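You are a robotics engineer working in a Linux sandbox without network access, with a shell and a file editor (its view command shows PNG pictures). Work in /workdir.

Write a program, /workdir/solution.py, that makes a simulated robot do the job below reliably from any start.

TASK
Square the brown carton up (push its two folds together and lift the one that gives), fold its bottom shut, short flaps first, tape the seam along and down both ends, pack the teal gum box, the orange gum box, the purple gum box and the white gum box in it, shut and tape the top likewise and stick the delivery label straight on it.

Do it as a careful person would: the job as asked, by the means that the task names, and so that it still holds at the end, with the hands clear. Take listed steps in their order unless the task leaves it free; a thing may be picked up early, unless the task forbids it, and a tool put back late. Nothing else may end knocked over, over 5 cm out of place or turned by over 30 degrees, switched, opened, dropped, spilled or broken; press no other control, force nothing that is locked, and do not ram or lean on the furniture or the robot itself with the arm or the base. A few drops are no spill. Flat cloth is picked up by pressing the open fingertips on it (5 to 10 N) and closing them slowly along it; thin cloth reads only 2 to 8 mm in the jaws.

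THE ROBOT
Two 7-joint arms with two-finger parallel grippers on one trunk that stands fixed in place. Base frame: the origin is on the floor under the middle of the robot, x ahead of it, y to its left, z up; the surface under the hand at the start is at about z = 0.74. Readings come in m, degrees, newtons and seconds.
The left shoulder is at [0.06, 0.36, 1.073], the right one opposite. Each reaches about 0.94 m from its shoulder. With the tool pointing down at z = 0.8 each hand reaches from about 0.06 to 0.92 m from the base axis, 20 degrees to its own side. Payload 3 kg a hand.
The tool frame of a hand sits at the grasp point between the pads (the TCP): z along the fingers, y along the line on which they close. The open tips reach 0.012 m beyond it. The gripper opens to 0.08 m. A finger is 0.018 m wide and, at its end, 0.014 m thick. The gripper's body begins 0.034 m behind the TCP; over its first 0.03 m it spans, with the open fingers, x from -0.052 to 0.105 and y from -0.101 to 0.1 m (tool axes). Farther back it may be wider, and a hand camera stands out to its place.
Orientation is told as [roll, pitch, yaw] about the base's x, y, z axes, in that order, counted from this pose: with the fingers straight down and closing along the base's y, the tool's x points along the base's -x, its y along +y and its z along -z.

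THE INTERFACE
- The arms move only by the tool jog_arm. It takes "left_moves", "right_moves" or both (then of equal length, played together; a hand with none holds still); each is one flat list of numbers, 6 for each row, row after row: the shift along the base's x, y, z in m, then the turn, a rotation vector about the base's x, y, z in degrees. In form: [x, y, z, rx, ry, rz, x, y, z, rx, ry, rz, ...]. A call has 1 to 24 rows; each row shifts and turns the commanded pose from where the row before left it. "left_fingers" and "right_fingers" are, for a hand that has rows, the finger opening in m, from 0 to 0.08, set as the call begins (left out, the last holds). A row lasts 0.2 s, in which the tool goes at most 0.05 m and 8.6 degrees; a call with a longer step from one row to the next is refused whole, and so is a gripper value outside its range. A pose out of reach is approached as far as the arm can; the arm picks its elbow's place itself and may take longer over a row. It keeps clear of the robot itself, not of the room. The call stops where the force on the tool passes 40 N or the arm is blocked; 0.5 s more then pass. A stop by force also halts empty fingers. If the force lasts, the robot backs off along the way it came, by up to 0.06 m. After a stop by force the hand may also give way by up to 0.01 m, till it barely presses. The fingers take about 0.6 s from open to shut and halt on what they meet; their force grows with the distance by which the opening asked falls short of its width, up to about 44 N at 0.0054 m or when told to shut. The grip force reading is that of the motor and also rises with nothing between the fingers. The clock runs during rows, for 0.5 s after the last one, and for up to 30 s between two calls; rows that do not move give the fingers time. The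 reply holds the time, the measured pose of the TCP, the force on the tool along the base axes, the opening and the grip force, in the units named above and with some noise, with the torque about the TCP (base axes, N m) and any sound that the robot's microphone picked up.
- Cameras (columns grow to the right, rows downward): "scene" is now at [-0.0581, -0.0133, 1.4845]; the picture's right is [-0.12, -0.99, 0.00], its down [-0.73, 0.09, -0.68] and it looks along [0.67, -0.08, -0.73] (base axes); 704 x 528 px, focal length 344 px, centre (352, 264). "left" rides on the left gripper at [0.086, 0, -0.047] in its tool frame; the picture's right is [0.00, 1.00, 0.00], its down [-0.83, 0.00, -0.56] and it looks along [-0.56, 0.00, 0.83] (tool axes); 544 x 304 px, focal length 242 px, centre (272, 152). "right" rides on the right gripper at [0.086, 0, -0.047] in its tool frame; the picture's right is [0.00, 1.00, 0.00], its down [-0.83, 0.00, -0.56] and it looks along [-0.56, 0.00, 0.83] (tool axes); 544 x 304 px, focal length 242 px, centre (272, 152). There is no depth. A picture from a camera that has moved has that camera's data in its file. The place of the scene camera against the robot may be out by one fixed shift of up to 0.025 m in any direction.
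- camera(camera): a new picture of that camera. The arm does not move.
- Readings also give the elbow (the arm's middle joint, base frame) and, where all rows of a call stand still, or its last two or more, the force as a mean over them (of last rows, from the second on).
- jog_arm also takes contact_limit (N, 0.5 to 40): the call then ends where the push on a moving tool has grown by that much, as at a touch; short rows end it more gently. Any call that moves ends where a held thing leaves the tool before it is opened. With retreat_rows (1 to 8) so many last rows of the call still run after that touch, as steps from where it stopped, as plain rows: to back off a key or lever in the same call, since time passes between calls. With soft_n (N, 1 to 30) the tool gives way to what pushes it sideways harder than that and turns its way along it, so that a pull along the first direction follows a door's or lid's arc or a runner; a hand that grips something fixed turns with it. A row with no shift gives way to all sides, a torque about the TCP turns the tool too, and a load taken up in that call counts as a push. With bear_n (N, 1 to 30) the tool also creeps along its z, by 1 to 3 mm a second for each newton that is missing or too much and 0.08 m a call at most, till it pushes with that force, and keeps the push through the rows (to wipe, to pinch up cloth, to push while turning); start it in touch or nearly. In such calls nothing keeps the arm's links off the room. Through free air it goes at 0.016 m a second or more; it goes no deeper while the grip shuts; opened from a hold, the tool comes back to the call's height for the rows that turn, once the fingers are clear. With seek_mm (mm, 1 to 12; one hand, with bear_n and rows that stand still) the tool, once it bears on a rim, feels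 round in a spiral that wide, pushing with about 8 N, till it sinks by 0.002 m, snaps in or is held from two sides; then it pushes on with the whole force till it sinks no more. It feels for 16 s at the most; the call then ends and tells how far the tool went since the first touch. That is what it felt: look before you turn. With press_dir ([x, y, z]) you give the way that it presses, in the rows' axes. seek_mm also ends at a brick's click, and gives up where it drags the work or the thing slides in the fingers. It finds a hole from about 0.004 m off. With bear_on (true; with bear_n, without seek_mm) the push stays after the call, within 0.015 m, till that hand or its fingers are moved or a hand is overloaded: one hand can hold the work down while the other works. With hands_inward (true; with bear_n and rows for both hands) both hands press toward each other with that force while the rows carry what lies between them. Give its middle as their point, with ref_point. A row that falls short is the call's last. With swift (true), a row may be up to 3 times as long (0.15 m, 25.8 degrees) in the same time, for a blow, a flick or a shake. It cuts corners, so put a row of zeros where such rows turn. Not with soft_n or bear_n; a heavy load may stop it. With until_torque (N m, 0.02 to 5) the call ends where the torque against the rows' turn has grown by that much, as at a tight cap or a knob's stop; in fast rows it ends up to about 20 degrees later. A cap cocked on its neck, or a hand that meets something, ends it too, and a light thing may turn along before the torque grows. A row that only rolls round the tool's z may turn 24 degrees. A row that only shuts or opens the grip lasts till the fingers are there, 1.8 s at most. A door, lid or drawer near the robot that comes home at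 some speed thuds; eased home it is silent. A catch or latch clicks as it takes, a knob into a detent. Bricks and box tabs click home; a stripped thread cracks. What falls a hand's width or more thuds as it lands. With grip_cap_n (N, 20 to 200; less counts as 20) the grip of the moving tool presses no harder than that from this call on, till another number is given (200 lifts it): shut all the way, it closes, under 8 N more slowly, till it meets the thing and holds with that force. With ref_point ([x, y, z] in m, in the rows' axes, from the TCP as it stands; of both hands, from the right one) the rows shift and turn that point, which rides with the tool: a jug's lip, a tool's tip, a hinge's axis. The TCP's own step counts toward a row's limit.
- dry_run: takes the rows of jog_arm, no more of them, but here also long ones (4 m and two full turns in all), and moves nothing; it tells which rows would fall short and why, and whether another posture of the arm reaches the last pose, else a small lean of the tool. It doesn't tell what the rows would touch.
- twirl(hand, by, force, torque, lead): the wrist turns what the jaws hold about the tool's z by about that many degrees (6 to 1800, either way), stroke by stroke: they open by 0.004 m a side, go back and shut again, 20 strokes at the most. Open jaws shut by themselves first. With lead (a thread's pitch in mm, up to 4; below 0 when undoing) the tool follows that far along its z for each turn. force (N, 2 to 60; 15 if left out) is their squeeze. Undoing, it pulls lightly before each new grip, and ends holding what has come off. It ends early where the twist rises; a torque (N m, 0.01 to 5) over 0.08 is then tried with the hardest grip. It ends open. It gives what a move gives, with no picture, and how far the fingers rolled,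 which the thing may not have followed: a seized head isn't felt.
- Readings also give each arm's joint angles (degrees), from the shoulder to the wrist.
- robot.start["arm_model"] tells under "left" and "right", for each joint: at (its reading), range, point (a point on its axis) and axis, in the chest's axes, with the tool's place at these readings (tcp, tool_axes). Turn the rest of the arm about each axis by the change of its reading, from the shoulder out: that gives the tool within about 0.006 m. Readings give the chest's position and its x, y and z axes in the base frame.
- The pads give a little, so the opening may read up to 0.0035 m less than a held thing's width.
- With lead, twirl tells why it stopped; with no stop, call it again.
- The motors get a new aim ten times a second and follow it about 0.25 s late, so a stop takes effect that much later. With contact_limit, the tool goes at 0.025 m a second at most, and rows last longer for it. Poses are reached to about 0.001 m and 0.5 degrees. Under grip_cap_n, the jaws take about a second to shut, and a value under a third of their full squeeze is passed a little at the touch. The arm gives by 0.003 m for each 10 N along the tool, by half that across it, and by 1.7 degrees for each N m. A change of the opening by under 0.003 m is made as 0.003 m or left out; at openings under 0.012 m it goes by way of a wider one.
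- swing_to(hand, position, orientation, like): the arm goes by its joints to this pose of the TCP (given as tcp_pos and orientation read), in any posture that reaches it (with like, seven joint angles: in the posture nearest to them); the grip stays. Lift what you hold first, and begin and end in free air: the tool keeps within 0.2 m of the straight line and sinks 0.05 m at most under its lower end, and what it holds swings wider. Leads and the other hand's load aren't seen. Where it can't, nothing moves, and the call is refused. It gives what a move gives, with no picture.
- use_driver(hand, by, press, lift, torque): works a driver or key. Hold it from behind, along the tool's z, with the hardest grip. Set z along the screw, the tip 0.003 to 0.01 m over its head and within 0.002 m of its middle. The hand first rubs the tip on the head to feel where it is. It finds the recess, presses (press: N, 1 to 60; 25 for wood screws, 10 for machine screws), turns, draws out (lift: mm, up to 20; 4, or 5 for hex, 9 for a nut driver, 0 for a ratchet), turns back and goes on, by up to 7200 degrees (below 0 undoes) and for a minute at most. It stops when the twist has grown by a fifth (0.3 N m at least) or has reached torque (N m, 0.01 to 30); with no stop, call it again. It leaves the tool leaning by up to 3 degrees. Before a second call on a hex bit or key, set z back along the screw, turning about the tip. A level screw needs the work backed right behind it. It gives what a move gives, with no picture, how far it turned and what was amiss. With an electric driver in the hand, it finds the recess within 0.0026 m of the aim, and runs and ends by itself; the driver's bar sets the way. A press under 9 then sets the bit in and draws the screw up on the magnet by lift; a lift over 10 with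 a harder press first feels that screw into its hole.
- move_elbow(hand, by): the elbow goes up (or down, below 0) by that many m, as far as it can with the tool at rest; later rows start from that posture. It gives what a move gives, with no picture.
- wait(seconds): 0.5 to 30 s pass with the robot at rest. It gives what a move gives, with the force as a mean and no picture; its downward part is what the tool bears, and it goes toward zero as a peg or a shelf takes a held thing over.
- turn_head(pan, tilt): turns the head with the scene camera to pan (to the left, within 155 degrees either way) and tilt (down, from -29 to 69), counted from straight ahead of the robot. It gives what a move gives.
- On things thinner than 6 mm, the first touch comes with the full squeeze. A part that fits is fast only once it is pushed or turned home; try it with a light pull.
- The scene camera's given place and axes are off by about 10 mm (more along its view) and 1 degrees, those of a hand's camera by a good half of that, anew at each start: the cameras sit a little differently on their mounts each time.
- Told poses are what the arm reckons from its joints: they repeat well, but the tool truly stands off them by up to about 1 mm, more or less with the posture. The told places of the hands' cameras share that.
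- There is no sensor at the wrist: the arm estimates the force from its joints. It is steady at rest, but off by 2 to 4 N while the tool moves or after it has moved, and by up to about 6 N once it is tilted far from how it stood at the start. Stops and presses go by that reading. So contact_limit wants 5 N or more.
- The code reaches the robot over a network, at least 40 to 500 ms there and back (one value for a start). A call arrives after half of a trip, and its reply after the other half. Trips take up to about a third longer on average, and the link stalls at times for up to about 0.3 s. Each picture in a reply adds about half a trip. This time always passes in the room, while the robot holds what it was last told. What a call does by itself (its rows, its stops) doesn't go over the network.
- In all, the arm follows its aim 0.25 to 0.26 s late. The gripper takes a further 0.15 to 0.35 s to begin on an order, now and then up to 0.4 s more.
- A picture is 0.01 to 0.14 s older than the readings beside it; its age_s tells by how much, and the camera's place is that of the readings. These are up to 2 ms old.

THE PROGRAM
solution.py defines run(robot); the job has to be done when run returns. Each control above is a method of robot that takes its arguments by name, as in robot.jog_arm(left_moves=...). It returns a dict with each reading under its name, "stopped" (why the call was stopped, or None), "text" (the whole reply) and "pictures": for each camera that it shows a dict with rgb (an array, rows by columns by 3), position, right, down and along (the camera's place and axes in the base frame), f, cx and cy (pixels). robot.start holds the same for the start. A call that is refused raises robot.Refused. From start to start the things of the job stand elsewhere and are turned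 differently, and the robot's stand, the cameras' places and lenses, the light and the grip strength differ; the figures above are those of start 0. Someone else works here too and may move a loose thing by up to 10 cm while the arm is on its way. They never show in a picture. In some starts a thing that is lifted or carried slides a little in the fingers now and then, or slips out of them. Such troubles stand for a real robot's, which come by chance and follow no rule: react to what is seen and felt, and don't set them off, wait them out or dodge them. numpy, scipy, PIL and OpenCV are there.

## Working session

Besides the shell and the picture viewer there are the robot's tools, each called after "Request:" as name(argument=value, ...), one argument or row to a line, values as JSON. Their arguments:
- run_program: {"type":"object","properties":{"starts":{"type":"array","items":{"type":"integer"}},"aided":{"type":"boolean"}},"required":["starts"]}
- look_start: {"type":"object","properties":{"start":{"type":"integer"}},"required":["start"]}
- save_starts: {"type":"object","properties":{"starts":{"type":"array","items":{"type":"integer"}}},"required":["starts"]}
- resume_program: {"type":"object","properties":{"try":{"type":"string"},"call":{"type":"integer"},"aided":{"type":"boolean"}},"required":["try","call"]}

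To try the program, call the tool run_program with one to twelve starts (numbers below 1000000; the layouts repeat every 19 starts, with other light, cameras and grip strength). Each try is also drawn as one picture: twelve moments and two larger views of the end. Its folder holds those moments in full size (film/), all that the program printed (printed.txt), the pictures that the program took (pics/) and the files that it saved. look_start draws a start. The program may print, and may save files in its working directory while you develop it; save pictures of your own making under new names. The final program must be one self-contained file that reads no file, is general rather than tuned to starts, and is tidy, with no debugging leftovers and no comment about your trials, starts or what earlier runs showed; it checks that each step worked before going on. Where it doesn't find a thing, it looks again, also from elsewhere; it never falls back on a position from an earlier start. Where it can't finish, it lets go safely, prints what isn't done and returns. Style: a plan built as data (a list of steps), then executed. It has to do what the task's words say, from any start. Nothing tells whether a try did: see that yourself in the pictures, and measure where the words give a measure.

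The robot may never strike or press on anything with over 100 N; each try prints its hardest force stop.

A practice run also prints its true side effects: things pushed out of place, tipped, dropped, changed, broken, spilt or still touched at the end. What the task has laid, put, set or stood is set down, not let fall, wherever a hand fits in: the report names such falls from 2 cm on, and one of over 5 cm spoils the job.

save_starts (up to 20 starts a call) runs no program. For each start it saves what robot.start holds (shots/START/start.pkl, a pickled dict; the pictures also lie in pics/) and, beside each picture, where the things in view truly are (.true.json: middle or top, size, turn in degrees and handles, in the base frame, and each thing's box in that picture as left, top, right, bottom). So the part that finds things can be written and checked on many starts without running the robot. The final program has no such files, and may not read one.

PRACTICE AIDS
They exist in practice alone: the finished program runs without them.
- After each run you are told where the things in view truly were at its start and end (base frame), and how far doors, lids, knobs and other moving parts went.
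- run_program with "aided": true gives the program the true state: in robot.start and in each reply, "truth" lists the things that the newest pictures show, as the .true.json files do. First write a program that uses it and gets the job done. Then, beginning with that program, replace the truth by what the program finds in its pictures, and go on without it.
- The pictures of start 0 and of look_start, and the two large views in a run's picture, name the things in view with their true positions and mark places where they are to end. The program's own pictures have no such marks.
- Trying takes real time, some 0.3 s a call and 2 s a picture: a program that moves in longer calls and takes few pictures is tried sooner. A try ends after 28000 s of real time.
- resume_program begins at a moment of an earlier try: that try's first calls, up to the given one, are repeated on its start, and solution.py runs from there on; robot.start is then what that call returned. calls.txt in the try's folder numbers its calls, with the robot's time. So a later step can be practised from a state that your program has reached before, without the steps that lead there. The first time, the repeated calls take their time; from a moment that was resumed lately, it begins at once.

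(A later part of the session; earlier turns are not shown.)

```bash
cd /workdir; cat src/p0_head.py src/p1_view.py
```

```text
"""Make up a carton, pack four gum boxes in it, tape it and label it."""
from collections import namedtuple
from copy import copy
from functools import partial
from itertools import combinations, product

import cv2
import numpy as np
from scipy import ndimage
from scipy.optimize import least_squares, minimize
from scipy.spatial.transform import Rotation

TABLE = 0.74
X, Y, Z = np.eye(3)
HANDS = ('left', 'right')
SIDE = {'left': 1, 'right': -1}
OTHER = {'left': 'right', 'right': 'left'}


class Trouble(Exception):
    """A step did not have the effect that it should have."""


# ---------------------------------------------------------------- geometry
# A pose is a pair (point, axes). Angles are in degrees, lengths in m.

def vec(*values):
    return np.array(values, float)


def unit(v):
    return np.asarray(v, float) / np.linalg.norm(v)


def cos(angle):
    return np.cos(np.radians(angle))


def sin(angle):
    return np.sin(np.radians(angle))


def wrap(angle, period=360):
    return (angle + period / 2) % period - period / 2


def heading(yaw):
    return vec(cos(yaw), sin(yaw), 0)


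def bearing(v):
    return np.degrees(np.arctan2(v[1], v[0]))


def rot(axis, angle):
    return Rotation.from_rotvec(unit(axis) * angle, degrees=True).as_matrix()


def frame(z, x):
    z = unit(z)
    x = unit(x - z * (x @ z))
    return np.column_stack([x, np.cross(z, x), z])


def down(yaw):
    """Tool axes with the fingers straight down and the camera looking along yaw."""
    return frame(-Z, -heading(yaw))


def lean(out, angle):
    """Tool axes with the camera on the side `out` and the wrist leaning that way."""
    return frame(-Z * cos(angle) - out * sin(angle), out)


def at(point, axes, x=0.0, y=0.0, z=0.012):
    """The pose that brings the tool's point (x, y, z), a fingertip by default, to `point`."""
    return point - axes @ vec(x, y, z), axes


def shifted(pose, by):
    return pose[0] + by, pose[1]


def raised(pose, height):
    return shifted(pose, Z * height)


def at_height(pose, height):
    return vec(*pose[0][:2], TABLE + height), pose[1]


def drawn_back(pose, distance):
    return shifted(pose, -distance * pose[1][:, 2])


def turned(pose, pivot, turn, new_pivot):
    return new_pivot + turn @ (pose[0] - pivot), turn @ pose[1]


def on_table(x, y):
    return vec(x, y, TABLE)


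def corners(xs, ys, zs):
    return np.array(list(product(xs, ys, zs)), float)


def placed(points, place):
    """Points of a thing's own frame in the base frame; place is (x, y, yaw) on the table."""
    c, s = cos(place[2]), sin(place[2])
    return points @ np.array([[c, s, 0], [-s, c, 0], [0, 0, 1]]) + on_table(*place[:2])


def unplaced(points, place):
    return (points - on_table(*place[:2])) @ rot(Z, place[2])


def bearings(place):
    """The middle of a place, the direction along it and the direction to the left of that."""
    return on_table(*place[:2]), heading(place[2]), heading(place[2] + 90)


def close_to(place, other, distance, angle):
    return np.hypot(*(place[:2] - other[:2])) < distance and abs(wrap(place[2] - other[2])) < angle




# ---------------------------------------------------------------- pictures

CELL = 0.004
GRID = np.stack(np.meshgrid(np.arange(0.2, 1.05, CELL), np.arange(-0.8, 0.8, CELL), TABLE, indexing='ij'), -1)[:, :, 0]


def colour_masks(rgb, clear):
    """Sort the pixels by colour, taken against the bench and carton, which fill most of a picture."""
    light = np.log(cv2.GaussianBlur(rgb.astype(np.float32), (0, 0), 1) + 8)
    red, blue = light[..., 0] - light[..., 1], light[..., 2] - light[..., 1]
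    brown = (clear > 0) & (red > 0.08) & (blue < -0.15)
    brown = brown if brown.mean() > 0.1 else clear > 0
    red, blue, level = (a - np.median(a[brown]) for a in (red, blue, light.mean(2)))
    grey = (blue > 0.18) & (abs(red + 0.24) < 0.2)
    masks = {'teal': (red < -0.55) & (blue < 0.45), 'orange': blue < -0.55, 'purple': (blue > 0.7) & (red > 0.15),
             'white': grey & (level > 0.15), 'dark': grey & (level < -0.1), 'foreign': (blue > 0.18) | (abs(red) > 0.4),
             'red': (red > 0.45) & (blue < 0.55), 'tape': (blue < -0.14) & (red > 0.05)}
    return {name: mask * clear for name, mask in masks.items()}


class View:
    """One picture of a hand camera, with the maps of edge directions that shapes are laid on."""

    def __init__(self, picture, hand, tool, opening, mount):
        self.hand = hand
        self.rgb = np.asarray(picture['rgb'], np.uint8)
        self.f = picture['f']
        self.middle = vec(picture['cx'] - 0.5, picture['cy'] - 0.5)
        told = np.column_stack([picture[k] for k in ('right', 'down', 'along')])
        self.told = np.asarray(picture['position'], float), Rotation.from_matrix(told).as_matrix()
        self.correct(mount)
        self.clear = np.ones(self.rgb.shape[:2], np.float32)
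        for side in (1, -1):
            finger = np.vstack([corners((-0.012, 0.012), (-0.002, 0.018), (0.014,)),
                                corners((-0.014, 0.014), (-0.002, 0.032), (-0.025,))])
            finger = (finger + Y * opening / 2) * (1, side, 1) @ tool[1].T + tool[0]
            cv2.fillConvexPoly(self.clear, cv2.convexHull(np.int32(self.pixels(finger))), 0)
        self.colours = colour_masks(self.rgb, self.clear)
        light = cv2.GaussianBlur(np.log(self.rgb.astype(np.float32) + 25), (0, 0), 0.8)
        gx, gy = cv2.Sobel(light, cv2.CV_32F, 1, 0), cv2.Sobel(light, cv2.CV_32F, 0, 1)
        tensor = np.dstack([(gx * gx - gy * gy).sum(2), (2 * gx * gy).sum(2), (gx * gx + gy * gy).sum(2)])
        grain = np.median(tensor[..., 2])
        broad, sharp = (cv2.GaussianBlur(tensor, (0, 0), blur) for blur in (1.2, 0.7))
        broad = broad[..., :2] / (broad[..., 2:] + 3 * grain) * self.clear[..., None]
        sharp = sharp[..., :2] / np.sqrt(sharp[..., 2:] + 3 * grain) * self.clear[..., None]
        self.edges = {'coarse': cv2.GaussianBlur(broad, (0, 0), 2.5), 'plain': broad,
                      'fine': sharp / (np.sqrt(grain) * 8 + np.linalg.norm(sharp, axis=2, keepdims=True))}

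    def correct(self, mount):
        """Apply the shift and turn by which the camera sits off its told place."""
        eye, axes = self.told
        self.eye = eye + axes @ mount[:3]
        self.axes = axes @ Rotation.from_rotvec(mount[3:]).as_matrix()

    def pixels(self, points):
        local = (points - self.eye) @ self.axes
        return self.middle + self.f * local[..., :2] / np.maximum(local[..., 2:], 1e-3)

    def rays(self, pixels):
        local = np.column_stack([(pixels - self.middle) / self.f, np.ones(len(pixels))])
        return local @ self.axes.T / np.linalg.norm(local, axis=1, keepdims=True)

    def sample(self, image, points):
        """Values of an image at a 2D array of points; zero outside the picture."""
        where = np.float32(self.pixels(points))
        return cv2.remap(image, where[..., 0], where[..., 1], cv2.INTER_LINEAR)

    def relative(self, pose):
        """The same picture, with the frame `pose` taking the place of the table's."""
        other = copy(self)
        other.eye, other.axes = (self.eye - pose[0]) @ pose[1] + Z * TABLE, pose[1].T @ self.axes
        return other

    def agreement(self, points, tangents, detail):
        """How well the picture's edges run along the tangents at these points, from -1 to 1."""
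        found = self.sample(self.edges[detail], points)
        dx, dy = np.moveaxis(self.pixels(points + 0.001 * tangents) - self.pixels(points), -1, 0)
        return (found[..., 0] * (dy * dy - dx * dx) - found[..., 1] * 2 * dx * dy) / (dx * dx + dy * dy + 1e-9)


def share(views, colour, points):
    """For each point, the share of the views that show this colour there; nan where none sees it."""
    points = np.array(points, ndmin=3)
    seen = sum(view.sample(view.clear, points) for view in views)
    hits = sum(view.sample(view.colours[colour], points) for view in views)
    return np.where(seen > 0.5, hits / np.maximum(seen, 0.5), np.nan)


def coverage(views, colour, points):
    """How much of a patch shows this colour; zero if it is mostly out of sight."""
    found = share(views, colour, points)
    return np.nanmean(found) if np.isnan(found).mean() < 0.6 else 0.0


def blobs(views, colour, height, width):
    """Middles of patches of about this width and colour that lie at this height, best first."""
    found = share(views, colour, GRID + Z * height)
    inner = ndimage.uniform_filter(np.nan_to_num(found), round(0.8 * width / CELL))
    outer = ndimage.uniform_filter(np.nan_to_num(found, nan=0.5), round(2.5 * width / CELL))
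    score = ndimage.gaussian_filter(inner - outer, 2)
    peaks = (score == ndimage.maximum_filter(score, 15)) & (score > 0.15)
    return GRID[peaks][np.argsort(-score[peaks])]


def calibrate(views):
    """Find how each hand camera truly sits: lines of sight to one feature have to meet."""
    sift = cv2.SIFT_create(contrastThreshold=0.02)
    features = []
    for view in views:
        keys, marks = sift.detectAndCompute(cv2.cvtColor(view.rgb, cv2.COLOR_RGB2GRAY), np.uint8(view.clear))
        if len(keys) > 2:
            features.append((view, np.array([key.pt for key in keys]) - 0.25, marks))
    pairs = []
    for (a, in_a, marks_a), (b, in_b, marks_b) in combinations(features, 2):
        nearest = cv2.BFMatcher().knnMatch(marks_a, marks_b, k=2)
        good = [m for m, second in nearest if m.distance < 0.8 * second.distance]
        pairs.append((a, in_a[[m.queryIdx for m in good]], b, in_b[[m.trainIdx for m in good]]))
    spread = vec(0.004, 0.004, 0.008, 0.008, 0.008, 0.008)

    def misses(guess):
        for view in views:
            view.correct(guess.reshape(2, 6)[HANDS.index(view.hand)] * spread)
        gaps, heights = [], []
        for a, in_a, b, in_b in pairs:
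            ray_a, ray_b, base = a.rays(in_a), b.rays(in_b), b.eye - a.eye
            normal = np.cross(ray_a, ray_b)
            square = (normal ** 2).sum(1) + 1e-9
            reach = (np.cross(base, ray_b) * normal).sum(1) / square
            gaps.append(normal @ base / np.sqrt(square) * a.f / np.maximum(reach, 0.2))
            heights.append(a.eye[2] + reach * ray_a[:, 2] - TABLE)
        return np.concatenate(gaps), np.concatenate(heights)

    guess = np.zeros(12)
    for gate in (16, 4, 1.5):
        gaps, heights = misses(guess)
        keep = (abs(gaps) < gate) & (heights > -0.04) & (heights < 0.2)
        guess = least_squares(lambda g: np.r_[misses(g)[0][keep], 0.4 * g], guess,
                              loss='cauchy', f_scale=gate / 3).x
    misses(guess)
    return dict(zip(HANDS, guess.reshape(2, 6) * spread))


# ---------------------------------------------------------------- shapes

def panel(corner, a, b):
    return np.array([corner, a, b], float)


def border(plate):
    o, a, b = plate
    return [(o, o + a), (o + a, o + a + b), (o + a + b, o + b), (o + b, o)]


def cuboid(xs, ys, zs):
    o, (a, b, c) = vec(xs[0], ys[0], zs[0]), np.diag([np.ptp(xs), np.ptp(ys), np.ptp(zs)])
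    return [panel(o + c, a, b), panel(o, a, c), panel(o + b, a, c), panel(o, b, c), panel(o + a, b, c)]


def ring(x, y, z, radius):
    points = [vec(x, y, z) + radius * heading(a) for a in range(0, 361, 15)]
    return list(zip(points, points[1:]))


class Shape:
    """Opaque panels and the lines that a picture should show, in the thing's own frame."""

    def __init__(self, panels=(), lines=None, spacing=0.008):
        self.panels = np.array(panels).reshape(-1, 3, 3)
        if lines is None:
            lines = [line for plate in panels for line in border(plate)]
        points, tangents = [], []
        for a, b in {tuple(np.round(np.add(a, b), 4)): (np.array(a), np.array(b)) for a, b in lines}.values():
            count = max(1, round(np.linalg.norm(b - a) / spacing))
            points += [a + (b - a) * (i + 0.5) / count for i in range(count)]
            tangents += [unit(b - a)] * count
        self.points, self.tangents = np.array(points), np.array(tangents)

    def seen_from(self, view, place):
        """Which of the points no panel hides."""
        sight = (view.eye - on_table(*place[:2])) @ rot(Z, place[2]) - self.points
        seen = np.ones(len(sight), bool)
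        for o, a, b in self.panels:
            local = np.linalg.inv(np.column_stack([a, b, unit(np.cross(a, b))])).T
            start, way = (self.points - o) @ local, sight @ local
            share = -start[:, 2] / (way[:, 2] + 1e-12)
            hit = start[:, :2] + share[:, None] * way[:, :2]
            seen &= ~((share > 0.012) & (hit > -0.002).all(1) & (hit < 1.002).all(1))
        return seen

    def match(self, views, place, detail='plain', shifts=np.zeros((1, 3)), seen=None):
        """Mean agreement with the pictures at `place`, once for each shift from there."""
        total, count = 0, 0
        for view, mask in zip(views, seen or [self.seen_from(view, place) for view in views]):
            if mask.any():
                points = placed(self.points[mask], place) + shifts[:, None]
                total += view.agreement(points, self.tangents[mask] @ rot(Z, place[2]).T, detail).sum(1)
                count += view.sample(view.clear, points).sum(1).clip(0.6 * mask.sum())
        return total / np.maximum(count, 1) + np.zeros(len(shifts))

    def refine(self, views, place):
        for detail in ('coarse', 'fine'):
            seen = [self.seen_from(view, place) for view in views]
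            steps = np.vstack([np.zeros(3), np.diag([0.003, 0.003, 2])])
            place = minimize(lambda p: -self.match(views, p, detail, seen=seen)[0], place, method='Nelder-Mead',
                             options=dict(initial_simplex=place + steps, xatol=0.01, fatol=1e-4)).x
        return place

    def search(self, views, near, reach, turn, stride=0.008):
        """The best place within `reach` and `turn` of `near`, and its match."""
        grid = np.arange(-reach, reach + 1e-6, stride)
        shifts = corners(grid, grid, (0,))
        trials = []
        for yaw in near[2] + np.linspace(-turn, turn, int(turn / 2.5) + 1):
            scores = self.match(views, (*near[:2], yaw), 'coarse', shifts)
            trials.append((scores.max(), (*(near[:2] + shifts[scores.argmax(), :2]), yaw)))
        places = [self.refine(views, vec(*place)) for _, place in sorted(trials)[-3:]]
        scores = [self.match(views, place)[0] for place in places]
        return places[np.argmax(scores)], max(scores)
```

```bash
cd /workdir; cat src/p2_models.py src/p3_rig.py
```

```text
# ---------------------------------------------------------------- the things of the job

HALF_LENGTH, HALF_WIDTH = 0.097, 0.0645     # to the middle of the carton's walls
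BOARD, FLAP = 0.004, 0.0635
ON_LEGS, UPRIGHT = 0.1595, 0.098            # height of the upper long creases
BOX_RESTS = ((0.07, 0.045, 0.036), (0.07, 0.036, 0.045), (0.045, 0.036, 0.07))
GUN_GRIP, GUN_ROLLER = vec(-0.081, -0.028, 0.029), vec(0.1055, -0.06, 0.029)    # from the roll's axis
LABEL_HEIGHT, LABEL_TAB, LABEL_PANEL = 0.075, 0.026, 0.054


def flat_carton():
    """The folded carton; x starts in the middle of the lower long wall and runs to the fold that gives."""
    lines = []
    for x0, x1, z0, z1, crease in ((-0.094, 0.028, 0.008, 0.012, 0.043), (0.032, 0.219, 0.012, 0.008, 0.047)):
        lines += [((x0, y, z0), (x1, y, z1)) for y in (crease, -crease, crease + FLAP, -crease - FLAP)]
    lines += [((x, -0.11, 0.006), (x, 0.11, 0.006)) for x in (-0.094, 0.22)]
    lines += [((x, s * 0.048, 0.01), (x, s * 0.108, 0.01)) for x in (0.028, 0.03, 0.032) for s in (1, -1)]
    return Shape(lines=lines, spacing=0.012)


def carton(upper=(0, 0), lower=(0, 0), corner=88, tilt=np.eye(3)):
    """The squared carton, x along it. upper and lower tell how far the (short, long) flaps are folded in."""
    long, short = X * HALF_LENGTH, heading(corner) * HALF_WIDTH
    panels, lines = [], []
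    for kind, (middle, half, crease) in enumerate(((long, short, 0.044), (short, long, 0.048))):
        for side in (1, -1):
            inward = unit(np.cross(Z, half))
            inward *= -np.sign(inward @ middle) * side
            panels.append(panel(side * middle - half - Z * crease, 2 * half, 2 * crease * Z))
            lines += border(panels[-1])[1::2] * kind
            flap = half - unit(half) * 0.003
            for end, angles in ((Z, upper), (-Z, lower)):
                panels.append(panel(side * middle - flap + end * crease, 2 * flap,
                                    FLAP * (end * cos(angles[kind]) + inward * sin(angles[kind]))))
                hinge, one_side, tip, other_side = border(panels[-1])
                if angles[1] == 90:
                    lines += [hinge, one_side, other_side] * kind
                else:
                    lines += [one_side, tip, other_side] + [hinge] * (angles[kind] != 0)
    panels, lines = np.array(panels) @ tilt.T, np.array(lines) @ tilt.T
    lift = Z * (BOARD / 4 - lines[..., 2].min())
    panels[:, 0] += lift
    return Shape(panels, lines + lift, spacing=0.012)


def gum_box(size, base=0.0):
    sides = cuboid((-size[0] / 2, size[0] / 2), (-size[1] / 2, size[1] / 2), (base, base + size[2]))
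    return Shape(sides[:1] if base else sides, spacing=0.005)


def tape_gun():
    handle = border(panel((-0.187, -0.0365, 0.043), X * 0.125, Y * 0.018))
    return Shape(lines=handle + ring(0, 0, 0.053, 0.054)[::2] + ring(0, 0, 0.053, 0.038)[::2]
                 + ring(*GUN_ROLLER[:2], 0.054, 0.0115)[::2], spacing=0.006)


def label(height):
    return Shape([panel((-0.04, -0.025, height), X * 0.08, Y * 0.05)], spacing=0.004)


def patch(xs, ys, zs):
    """Points spread over a rectangle or block."""
    return corners(*(np.unique(np.linspace(*np.broadcast_to(span, 2), 7)) for span in (xs, ys, zs)))


def best_views(views, point, count=3):
    """The nearest of the views that show the surroundings of a point."""
    around = patch((-0.03, 0.03), (-0.03, 0.03), 0)[None] + point
    good = [view for view in views if view.sample(view.clear, around).mean() > 0.7]
    return sorted(good, key=lambda view: np.linalg.norm(view.eye - point))[:count]


def refind_box(views, box):
    """The box, if the pictures show its edges about where it was last seen."""
    place, match = gum_box(box[1]).search(views, box[0], 0.015, 10, 0.005)
    return (place, box[1]) if match > 0.6 else None


def find_box(views, colour, skip=lambda point: False):
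    """Place and size of the gum box of this colour on the bench, or None."""
    spots = [spot for spot in blobs(views, colour, 0.036, 0.045) if not skip(spot)][:4]
    best, enough = None, 0.52
    for size, spot in product(BOX_RESTS, spots):
        near = best_views(views, spot + Z * 0.036)
        if near and enough < 0.65:
            place, match = gum_box(size).search(near, vec(*spot[:2], 0), 0.025, 90, 0.005)
            top = placed(patch((-0.4, 0.4), (-0.4, 0.4), 1) * size, place)
            if match > enough and coverage(near, colour, top) > 0.3:
                best, enough = (place, size), match
    return best


def find_gun(views):
    for spot in blobs(views, 'red', 0.053, 0.07)[:2]:
        near = best_views(views, spot + Z * 0.053)
        if near:
            place, match = tape_gun().search(near, vec(*spot[:2], 0), 0.012, 180, 0.004)
            if match > 0.6:
                return place
    return None


def find_label(views):
    """Place of the label on its feeder, x pointing into the feeder, or None."""
    for spot in blobs(views, 'white', LABEL_HEIGHT, 0.05)[:6]:
        near = best_views(views, spot + Z * LABEL_HEIGHT)
        if near:
            place, match = label(LABEL_HEIGHT).search(near, vec(*spot[:2], 0), 0.025, 90, 0.005)
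            beside = np.vstack([patch((0, 0.04), (s * 0.032, s * 0.05), LABEL_HEIGHT) for s in (1, -1)])
            if match > 0.7 and coverage(near, 'dark', placed(beside, place)) > 0.7:
                return place
    return None


def standing_ground(views, boxes, feeder):
    """Distance from each cell of the bench to the feeder, leaflet and devices; below zero within them."""
    seen, hits = np.zeros((2, *GRID.shape[:2]))
    for view in views:
        clear = view.clear.copy()
        for place, size in boxes:
            outline = view.pixels(placed(corners((-0.55, 0.55), (-0.55, 0.55), (0, 1.05)) * size, place))
            cv2.fillConvexPoly(clear, cv2.convexHull(np.int32(outline)), 0)
        seen += view.sample(clear, GRID)
        hits += view.sample(view.colours['foreign'] * clear, GRID)
    taken = (hits > 0.7 * seen) & (seen > 0.5) & (GRID[..., 0] > 0.55)
    taken = ndimage.binary_opening(ndimage.binary_closing(taken, iterations=2), np.ones((7, 7)))
    local = unplaced(GRID, feeder)
    taken |= (abs(local[..., 0] - 0.04) < 0.055) & (abs(local[..., 1]) < 0.06)
    taken = ndimage.grey_closing(np.maximum.accumulate(taken, axis=0), (1, 30))
    return CELL * (ndimage.distance_transform_edt(~taken) - ndimage.distance_transform_edt(taken))


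# ---------------------------------------------------------------- the arms

CAMERA = vec(0.086, 0, -0.047), frame(vec(-0.5619, 0, 0.8272), Y)
CRUISE = 0.3        # a height over the bench at which the hands clear everything
POSTURE = [25, -23, 0, 137, 14, 67, -15]


def each(make):
    """One value for each hand, made from its side: 1 for the left, -1 for the right."""
    return {hand: make(SIDE[hand]) for hand in HANDS}


def camera_pose(eye, target, yaw):
    """The pose in which the hand's camera looks from `eye` at `target`, with the fingers towards yaw."""
    along = target - eye
    axes = frame(along, np.cross(heading(yaw), along)) @ CAMERA[1].T
    return eye - axes @ CAMERA[0], axes


HOME = each(lambda side: camera_pose(vec(0.36, 0.2 * side, 1.16), vec(0.52, 0, 0.84), -35 * side))
ASIDE = each(lambda side: (vec(0.42, 0.52 * side, 1.1), down(0)))


def tilt_and_yaw(hand, axes):
    """Split the tool's axes into a tilt from straight down and a yaw within the wrist's range."""
    hinge = np.cross(-Z, axes[:, 2]) + 1e-9
    tilt = unit(hinge) * np.arctan2(np.linalg.norm(hinge), -axes[2, 2])
    middle = -60 * SIDE[hand]
    return tilt, middle + wrap(bearing(Rotation.from_rotvec(-tilt).apply(-axes[:, 0])) - middle)


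def flight(hand, start, goal):
    """A straight path on which the wrist stays within its range."""
    (tilt, yaw), (new_tilt, new_yaw) = tilt_and_yaw(hand, start[1]), tilt_and_yaw(hand, goal[1])
    return [(start[0] + (goal[0] - start[0]) * f,
             Rotation.from_rotvec(tilt + (new_tilt - tilt) * f).as_matrix() @ down(yaw + (new_yaw - yaw) * f))
            for f in np.arange(1, 7) / 6]


def within_reach(hand, pose):
    wrist = pose[0] - 0.21 * pose[1][:, 2]
    return (np.linalg.norm(wrist - vec(0.06, 0.36 * SIDE[hand], 1.073)) < 0.765
            and abs(tilt_and_yaw(hand, pose[1])[1] + 60 * SIDE[hand]) < 145)


class Rig:
    """The two arms with their cameras. `aim` holds the commanded pose of each hand."""

    def __init__(self, robot):
        self.robot, self.reading = robot, robot.start
        self.aim = {hand: self.pose(hand) for hand in HANDS}
        self.mounts = {hand: np.zeros(6) for hand in HANDS}
        self.moves = 0

    def pose(self, hand):
        turn = Rotation.from_euler('xyz', self.reading[hand + '_orientation'], degrees=True)
        return vec(*self.reading[hand + '_tcp_pos']), turn.as_matrix() @ down(0)

    def opening(self, hand):
        return self.reading[hand + '_opening']

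    def support(self, hand):
        return self.reading[hand + '_contact_force'][2]

    def torque(self, hand):
        return vec(*self.reading[hand + '_wrist_torque'])

    def holds(self, hand, width=None):
        if width is not None and abs(self.opening(hand) + 0.001 - width) > 0.005:
            return False
        return self.opening(hand) > 0.008 and self.reading[hand + '_grasp_force'] > 12

    def free_hands(self):
        return [hand for hand in HANDS if not self.holds(hand)]

    def move(self, paths, step=0.04, turn=7.5, jaws=None, rest=0, touch=None):
        """Take each hand to a pose, or through a list of poses. Tells whether a touch ended the move."""
        legs = []
        for hand, path in paths.items():
            poses = [self.aim[hand]] + (path if isinstance(path, list) else [path])
            legs.append([np.r_[b[0] - a[0], Rotation.from_matrix(b[1] @ a[1].T).as_rotvec(degrees=True)]
                         for a, b in zip(poses, poses[1:])])
        legs = np.array(legs)
        sizes = np.linalg.norm(legs.reshape(len(legs), -1, 2, 3), axis=3) / (step, turn)
        counts = np.ceil(sizes.max((0, 2))).clip(1).astype(int)
        rows = np.pad(np.repeat(legs / counts[:, None], counts, axis=1), ((0, 0), (0, rest), (0, 0)))
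        options = {} if jaws is None else {hand + '_fingers': jaws for hand in paths}
        if touch:
            options['contact_limit'] = touch
        for first in range(0, rows.shape[1], 24):
            self.play(dict(zip(paths, rows[:, first:first + 24])), options)
            stop = self.reading['stopped']
            if stop and touch and 'changed by as much' in stop:
                return True
            if stop:
                raise Trouble(stop)
        return False

    def play(self, rows, options):
        moves = {hand + '_moves': part.ravel().tolist() for hand, part in rows.items()}
        self.reading = self.robot.jog_arm(**moves, **options)
        self.moves += 1
        short = []
        for hand, part in rows.items():
            point, axes = self.aim[hand]
            for row in part:
                point, axes = point + row[:3], Rotation.from_rotvec(row[3:], degrees=True).as_matrix() @ axes
            lost = self.reading['stopped'] or hand + ' hand out of reach' in self.reading['text']
            self.aim[hand] = self.pose(hand) if lost else (point, axes)
            short.append(np.linalg.norm(self.aim[hand][0] - point))
        if max(short) > 0.012 and not self.reading['stopped']:
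            raise Trouble('a pose is out of reach')

    def fly(self, goals, jaws=None):
        """Move briskly through free air."""
        self.move({hand: flight(hand, self.aim[hand], goal) for hand, goal in goals.items()}, 0.049, 8.5, jaws, rest=1)
        self.aim.update({hand: self.pose(hand) for hand in goals})

    def rise(self, hands, height, step=0.04):
        self.move({hand: raised(self.aim[hand], height) for hand in hands}, step)

    def grip(self, hand, opening):
        self.move({hand: self.aim[hand]}, jaws=opening, rest=4)

    def dwell(self, seconds):
        self.reading = self.robot.wait(seconds=seconds)

    def feel(self, hand, pose, start, limit, sense, goal, stiffness, stride=0.004):
        """Advance along pose(x) in small steps until sense() has grown by `goal`; gives that x."""
        self.move({hand: pose(start)}, 0.01, rest=3)
        x, zero = start, sense()
        while sense() - zero < 0.88 * goal:
            x += np.clip((goal - sense() + zero) / stiffness, 0.001, stride)
            if x > limit:
                raise Trouble('the hand felt nothing where the carton should be')
            self.move({hand: pose(x)}, 0.004, rest=2)
        return x

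    def press(self, hand, pose, start, limit, force, stride=0.004):
        """Lower a hand from `start` below the pose until it bears with this force; gives the depth."""
        return self.feel(hand, lambda x: raised(pose, -x), start, limit, partial(self.support, hand),
                         force, 2800, stride)

    def slide(self, hand, path, force, jaws):
        """Press the fingertips on a thing at the first pose and draw it along the path."""
        self.fly({hand: raised(path[0], 0.14)}, jaws)
        self.move({hand: raised(path[0], 0.04)}, 0.03)
        depth = self.press(hand, path[0], -0.015, 0.015, force)
        self.move({hand: [raised(pose, -depth) for pose in path]}, 0.015, 5, rest=2)
        self.rise([hand], 0.15)

    def go_home(self):
        """Bring the free hands to where they watch the carton, with the elbows up."""
        away = {hand: HOME[hand] for hand in self.free_hands()
                if np.linalg.norm(self.aim[hand][0] - HOME[hand][0]) > 0.005}
        if away:
            self.fly(away, jaws=0.08)
        for hand in away:
            if abs(np.subtract(self.reading[hand + '_joint angles'], POSTURE)).max() > 10:
                self.swing(hand, HOME[hand], POSTURE)

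    def swing(self, hand, pose, posture):
        orientation = Rotation.from_matrix(pose[1] @ down(0).T).as_euler('xyz', degrees=True)
        self.reading = self.robot.swing_to(hand=hand, position=pose[0].tolist(), orientation=orientation.tolist(),
                                           like=posture)
        self.moves += 1
        self.aim[hand] = self.pose(hand)

    def look(self, hand):
        picture = self.robot.camera(camera=hand)['pictures'][hand]
        return View(picture, hand, self.pose(hand), self.opening(hand), self.mounts[hand])

    def let_go(self):
        """Set down whatever is held, open the hands and draw them back and up."""
        for hand in HANDS:
            if self.holds(hand):
                self.move({hand: at_height(self.aim[hand], 0.02)}, touch=8)
            if self.opening(hand) < 0.075:
                self.grip(hand, min(0.08, self.opening(hand) + 0.012))
        low = [hand for hand in HANDS if self.aim[hand][0][2] < TABLE + CRUISE - 0.03]
        if low:
            self.move({hand: drawn_back(self.aim[hand], 0.03) for hand in low}, 0.01)
            self.move({hand: at_height(self.aim[hand], CRUISE) for hand in low}, 0.02)
        self.go_home()
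```

```bash
cd /workdir; cat src/p4_job.py src/p6_plan.py
```

```text
# ---------------------------------------------------------------- what is known of the bench

COLOURS = ('teal', 'orange', 'purple', 'white')
SLOTS = np.array([on_table(0.46, y) for y in (0.59, 0.49, 0.39, 0.29)] + [on_table(0.36, 0.26)])
OPENING_PLACE = vec(0.47, 0.0, -90)
STAGES = {
    'flat': flat_carton(),
    'square': carton(tilt=rot(X, 90)),
    'standing': carton(),
    'short flaps in': carton((90, 0)),
    'bottom shut': carton((90, 50)),
    'bottom taped': carton((90, 90)),
    'on end': carton((90, 90), tilt=rot(Y, 90)),
    'open': carton((0, 0), (90, 90), 93),
    'spread': carton((0, -55), (90, 90), 93),
    'top short flaps in': carton((58, -55), (90, 90), 93),
    'top shut': carton((50, 43), (90, 90), 93),
    'sealed': carton((90, 90), (90, 90), 93),
}
# Places from which the bench is searched: the camera's x, its y outwards from the middle of the hand's half, z, yaw.
LOOKOUTS = ((0.40, 0.04, 1.08, 0), (0.52, 0.02, 1.14, 0), (0.58, 0.22, 1.12, 90), (0.64, 0.08, 1.12, 135),
            (0.5, 0.34, 1.14, 70), (0.36, 0.2, 1.14, 20))
HALVES = {'left': on_table(0.63, 0.10), 'right': on_table(0.63, -0.28)}


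class Job:
    """The robot, and where the things were last seen."""

    def __init__(self, robot):
        self.rig = Rig(robot)
        self.stage, self.carton = 'flat', None
        self.boxes, self.packed = {}, {}
        self.gun = self.gun_home = self.label = self.ground = None
        self.work = vec(0.53, 0.0, 5)
        self.views, self.viewed_at = [], None

    def scan(self):
        """Pictures of the bench from one lookout after the other; yields all that were taken so far."""
        views, hands = [], self.rig.free_hands()
        self.rig.go_home()
        for x, out, z, yaw in LOOKOUTS:
            self.rig.fly({hand: camera_pose(vec(x, HALVES[hand][1] + out * SIDE[hand], z), HALVES[hand], -yaw * SIDE[hand])
                          for hand in hands})
            views = views + [self.rig.look(hand) for hand in hands]
            yield views

    def seek(self, what, find, views=()):
        """Find a thing in these pictures, or else in new ones from more and more places."""
        found = find(views) if views else None
        if found is None:
            found = next((found for found in map(find, self.scan()) if found is not None), None)
            self.rig.go_home()
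        if found is None:
            raise Trouble(f'the {what} is not to be seen')
        return found

    def watch(self):
        """The pictures of the free hands from their home poses; new ones if anything has moved since."""
        self.rig.go_home()
        if self.viewed_at != self.rig.moves:
            self.views, self.viewed_at = [self.rig.look(hand) for hand in self.rig.free_hands()], self.rig.moves
        return self.views

    def sight(self, *stages):
        """Find the carton, and tell which of these stages it is at."""
        expected = {stage: self.carton for stage in stages}
        self.stage, self.carton = self.seek('carton', partial(find_carton, expected), self.watch())
        return self.stage

    def room_at(self, points):
        return ndimage.map_coordinates(self.ground, ((points - GRID[0, 0])[:, :2] / CELL).T, order=1, mode='nearest')

    def seek_box(self, colour, views=()):
        def taken(spot):
            return (self.ground is not None and self.room_at(spot[None])[0] < -0.03
                    or any(np.hypot(*(spot - place)[:2]) < 0.03 for name, (place, _) in self.boxes.items() if name != colour))

        self.boxes[colour] = self.seek(colour + ' gum box', partial(find_box, colour=colour, skip=taken), views)

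    def check_box(self, colour, hand):
        """Tell whether the hand's camera shows the box where it should be; if not, search for it."""
        found = refind_box([self.rig.look(hand)], self.boxes[colour])
        if found:
            self.boxes[colour] = found
        else:
            self.rig.move({hand: at_height(self.rig.aim[hand], CRUISE)})
            self.seek_box(colour)
        return bool(found)


def find_carton(expected, views):
    """The stage and place that fit best, searched near the expected place first."""
    fits = []
    for reach, turn, stride, enough in ((0.024, 10, 0.008, 0.42), (0.132, 90, 0.012, 0.34)):
        for stage, near in expected.items():
            place, match = STAGES[stage].search(views, near, reach, turn, stride)
            fits.append((match, stage, place))
        match, stage, place = max(fits, key=lambda fit: fit[0])
        if match > enough:
            return stage, place
    return None


def find_flat_carton(views):
    place, match = STAGES['flat'].search(views[:4], vec(0.62, -0.12, 0), 0.24, 180, 0.012)
    return place if match > 0.36 else None


def survey(job):
    rig = job.rig
    views = next(views for views in job.scan() if len(views) == 8)
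    rig.mounts = calibrate(views)
    job.carton = job.seek('carton', find_flat_carton, views)
    job.gun = job.seek('tape gun', find_gun, views)
    job.label = job.seek('label', find_label, views)
    for colour in COLOURS:
        job.seek_box(colour, views)
    job.work[0] = np.clip(job.label[0] - 0.235, 0.515, 0.53)
    job.ground = standing_ground(views, job.boxes.values(), job.label)


# ---------------------------------------------------------------- gum boxes

Grasp = namedtuple('Grasp', 'cost room hand pose width slot')
HAND = np.vstack([patch((-0.02, 0.02), (-0.1, 0.1), -0.034), patch((-0.052, -0.03), (-0.016, 0.016), -0.046),
                  patch((0.075, 0.107), (-0.016, 0.016), -0.05), patch((-0.045, 0.045), (-0.1, 0.1), -0.1)])


def gape(width):
    return min(0.08, width + 0.022)


def clearance(job, pose, opening, others):
    """How far the open hand stays from the other boxes, the label and all that stands at the back."""
    finger = np.vstack([patch((-0.009, 0.009), (0, 0.014), 0.012), patch((-0.01, 0.01), (0, 0.026), -0.022)])
    finger = finger + Y * opening / 2
    points = np.vstack([HAND, finger, finger * (1, -1, 1)]) @ pose[1].T + pose[0]
    apart = job.room_at(points)
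    above = points[:, 2] - TABLE - 0.08
    gaps = [np.where(apart > 0, np.maximum(apart, above), (above + 2.5 * apart) / 2)]
    for place, size in [*others, (job.label, (0.08, 0.05, LABEL_HEIGHT))]:
        gaps.append((abs(unplaced(points, place)) - np.multiply(size, (0.5, 0.5, 1))).max(1))
    return np.min(gaps)


def grasps(job, colour):
    """The ways to take a box and set it on a free slot, each with a cost that is lower the safer it is."""
    place, size = job.boxes[colour]
    others = [box for name, box in job.boxes.items() if name != colour]
    free = [slot for slot in SLOTS if all(np.hypot(*(slot - other)[:2]) > 0.085 for other, _ in others)]
    for hand, quarter, tilt in product(HANDS, range(4), (0, 15, 25)):
        width = size[1 - quarter % 2]
        pose = placed(Z * (size[2] - 0.001), place), lean(-heading(place[2] + 90 * quarter), tilt)
        ends = [(slot + Z * size[2], lean(Y * SIDE[hand], tilt)) for slot in free]
        ends = [end for end in ends if within_reach(hand, end) and within_reach(hand, raised(end, 0.13))]
        if ends and within_reach(hand, pose) and within_reach(hand, raised(pose, 0.13)):
            room = min(clearance(job, pose, gape(width), others), 0.012)
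            cost = (-1000 * room + abs(tilt) / 15 + 3 * (width > 0.06) + (hand == 'right')
                    + abs(tilt_and_yaw(hand, pose[1])[1] + 30 * SIDE[hand]) / 90)
            yield Grasp(cost, room, hand, pose, width, ends[0])


def best_grasp(job, colour):
    grasp = min(grasps(job, colour), key=lambda option: option.cost, default=None)
    if grasp is None:
        raise Trouble(f'the {colour} gum box is out of reach')
    return grasp


def descend_and_grip(rig, hand, pose, width):
    rig.move({hand: raised(pose, 0.06)})
    if rig.move({hand: pose}, 0.005, touch=12):
        raise Trouble('the fingers met something on the way down')
    rig.grip(hand, 0.0)
    if not rig.holds(hand, width):
        raise Trouble('the grip is not as wide as it should be')


def pick_box(job, colour, plan):
    """Look at a box again from just above it and take it with the grasp that `plan` gives."""
    rig = job.rig
    for _ in range(3):
        grasp, before = plan(job, colour), job.boxes[colour][0]
        hand, hover = grasp.hand, drawn_back(grasp.pose, 0.13)
        rig.fly({OTHER[hand]: ASIDE[OTHER[hand]], hand: at_height(hover, CRUISE)}, gape(grasp.width))
        rig.move({hand: hover}, rest=1)
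        if job.check_box(colour, hand):
            now = job.boxes[colour][0]
            pose = turned(grasp.pose, on_table(*before[:2]), rot(Z, now[2] - before[2]), on_table(*now[:2]))
            descend_and_grip(rig, hand, pose, grasp.width)
            return grasp
    raise Trouble(f'the {colour} gum box does not stay where it was seen')


def set_down(rig, hand, pose, width, opening):
    rig.move({hand: raised(pose, 0.03)}, 0.03)
    if not rig.holds(hand, width):
        raise Trouble('the load has left the fingers')
    rig.move({hand: pose}, 0.005, touch=10)
    rig.grip(hand, opening)


def in_slot(job, colour):
    return np.hypot(*(SLOTS[:, :2] - job.boxes[colour][0][:2]).T).min() < 0.03


def bench_is_clear(job):
    return all(in_slot(job, colour) for colour in job.boxes)


def draw_out(job, colour):
    """Slide a box that leaves the fingers no room towards the robot."""
    place, size = job.boxes[colour]
    pose = at(placed(Z * size[2], place), lean(-X, 25), x=-0.009)
    hand = 'left' if place[1] > 0 else 'right'
    job.rig.fly({OTHER[hand]: ASIDE[OTHER[hand]]})
    job.rig.slide(hand, [pose, shifted(pose, -X * 0.07)], 7, 0.012)
    job.seek_box(colour)


def park(job, colour):
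    rig = job.rig
    if best_grasp(job, colour).room < 0.006:
        draw_out(job, colour)
    grasp = pick_box(job, colour, best_grasp)
    hand, (place, size) = grasp.hand, job.boxes[colour]
    rig.rise([hand], 0.13)
    rig.fly({hand: raised(grasp.slot, 0.13)})
    turn = bearing(grasp.slot[1][:, 1]) - bearing(grasp.pose[1][:, 1])
    job.boxes[colour] = vec(*grasp.slot[0][:2], place[2] + turn), size
    try:
        set_down(rig, hand, grasp.slot, grasp.width, gape(grasp.width))
    finally:
        rig.move({hand: drawn_back(grasp.slot, 0.13)}, rest=1)
        job.check_box(colour, hand)
    rig.move({hand: at_height(rig.aim[hand], CRUISE)})


def clear_bench(job):
    """Set the boxes aside, the easiest first."""
    for _ in COLOURS:
        loose = [colour for colour in job.boxes if not in_slot(job, colour)]
        if loose:
            park(job, min(loose, key=lambda colour: best_grasp(job, colour).cost))


def packing_grasp(job, colour):
    place, size = job.boxes[colour]
    pose = placed(Z * (size[2] + 0.002), place), down(wrap(place[2] + 45, 180) - 45)
    return Grasp(0, 0, 'left', pose, size[1], None)


def look_inside(job):
    middle, along, _ = bearings(job.carton)
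    job.rig.fly({'right': ASIDE['right'], 'left': camera_pose(middle + Z * 0.36, middle, job.carton[2])}, 0.08)
    return job.rig.look('left')


def pack(job, colour):
    """Lay a box on the lower of the two stacks in the carton."""
    rig = job.rig
    job.sight('spread')
    if not in_slot(job, colour):
        park(job, colour)
    middle, along, _ = bearings(job.carton)
    stacks = {end: sum(height for where, height in job.packed.values() if where == end) for end in (1, -1)}
    end = min(stacks, key=stacks.get)
    grasp = pick_box(job, colour, packing_grasp)
    height = job.boxes[colour][1][2]
    spot = middle + along * end * 0.04
    pose = spot + Z * max(0.0665, 2 * BOARD + stacks[end] + height + 0.002), frame(-Z, -along * end)
    rig.rise(['left'], 0.2)
    rig.fly({'left': raised(pose, 0.16)})
    set_down(rig, 'left', pose, grasp.width, grasp.width + 0.008)
    rig.rise(['left'], 0.2)
    view = look_inside(job)
    top = patch((-0.025, 0.025), (-0.015, 0.015), 2 * BOARD + stacks[end] + height)
    if coverage([view], colour, placed(top + X * end * 0.04, job.carton)) < 0.5:
        raise Trouble(f'the {colour} gum box is not seen in the carton')
    job.packed[colour] = end, height
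    del job.boxes[colour]


# ---------------------------------------------------------------- the plan

Step = namedtuple('Step', 'name act done')


def reached(stage, *earlier):
    return lambda job: carton_is(job, stage, *earlier)


PLAN = [
    Step('find the things', survey, lambda job: job.ground is not None),
    Step('set the gum boxes aside', clear_bench, bench_is_clear),
    Step('draw the flat carton near', centre_flat, lambda job: carton_is(job, 'flat', place=OPENING_PLACE)),
    Step('square the carton up', square_up, reached('square', 'flat')),
    Step('stand it bottom up', stand_up, reached('standing', 'square')),
    Step('fold the short bottom flaps', fold_bottom_short, reached('short flaps in', 'standing')),
    Step('turn it lengthwise', turn_lengthwise, lambda job: carton_is(job, 'short flaps in', place=job.work)),
    Step('fold the long bottom flaps', fold_bottom_long, reached('bottom shut', 'short flaps in')),
    Step('tape the bottom', partial(tape_seam, height=ON_LEGS),
         lambda job: is_taped(job, ON_LEGS, 'bottom taped', 'bottom shut')),
    Step('tip it on end', lambda job: tip_over(job, (0, 0.1115), (0, 0.099), 45, 0.04), reached('on end', 'bottom taped')),
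    Step('tip it on its bottom', lambda job: tip_over(job, (-0.028, 0.099), (0, 0.0785), 55, 0.025),
         reached('open', 'on end')),
    Step('spread the long top flaps', spread_flaps, reached('spread', 'open')),
    *[Step(f'pack the {colour} gum box', partial(pack, colour=colour), lambda job, colour=colour: colour in job.packed)
      for colour in COLOURS],
    Step('fold the short top flaps', fold_top_short, reached('top short flaps in', 'spread')),
    Step('fold the long top flaps', fold_top_long, reached('top shut', 'top short flaps in')),
    Step('tape the top', partial(tape_seam, height=UPRIGHT), lambda job: is_taped(job, UPRIGHT, 'sealed', 'top shut')),
    Step('make way to the label', make_way, lambda job: carton_is(job, 'sealed', place=label_station(job))),
    Step('stick the label on', stick_label, is_labelled),
]
ATTEMPTS = 3


def carry_out(job, step, troubles):
    """Do a step until its check passes; tells whether it has."""
    for attempt in range(ATTEMPTS + 1):
        try:
            if step.done(job):
                return True
            if attempt < ATTEMPTS:
                step.act(job)
        except troubles as trouble:
            print(f'{step.name}: {trouble}')
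            job.rig.let_go()
    return False


def run(robot):
    job = Job(robot)
    for number, step in enumerate(PLAN):
        if not carry_out(job, step, (Trouble, robot.Refused)):
            job.rig.let_go()
            print('Not done:', '; '.join(later.name for later in PLAN[number:]))
            return
    job.rig.go_home()
    print('The carton is packed, taped and labelled.')
```

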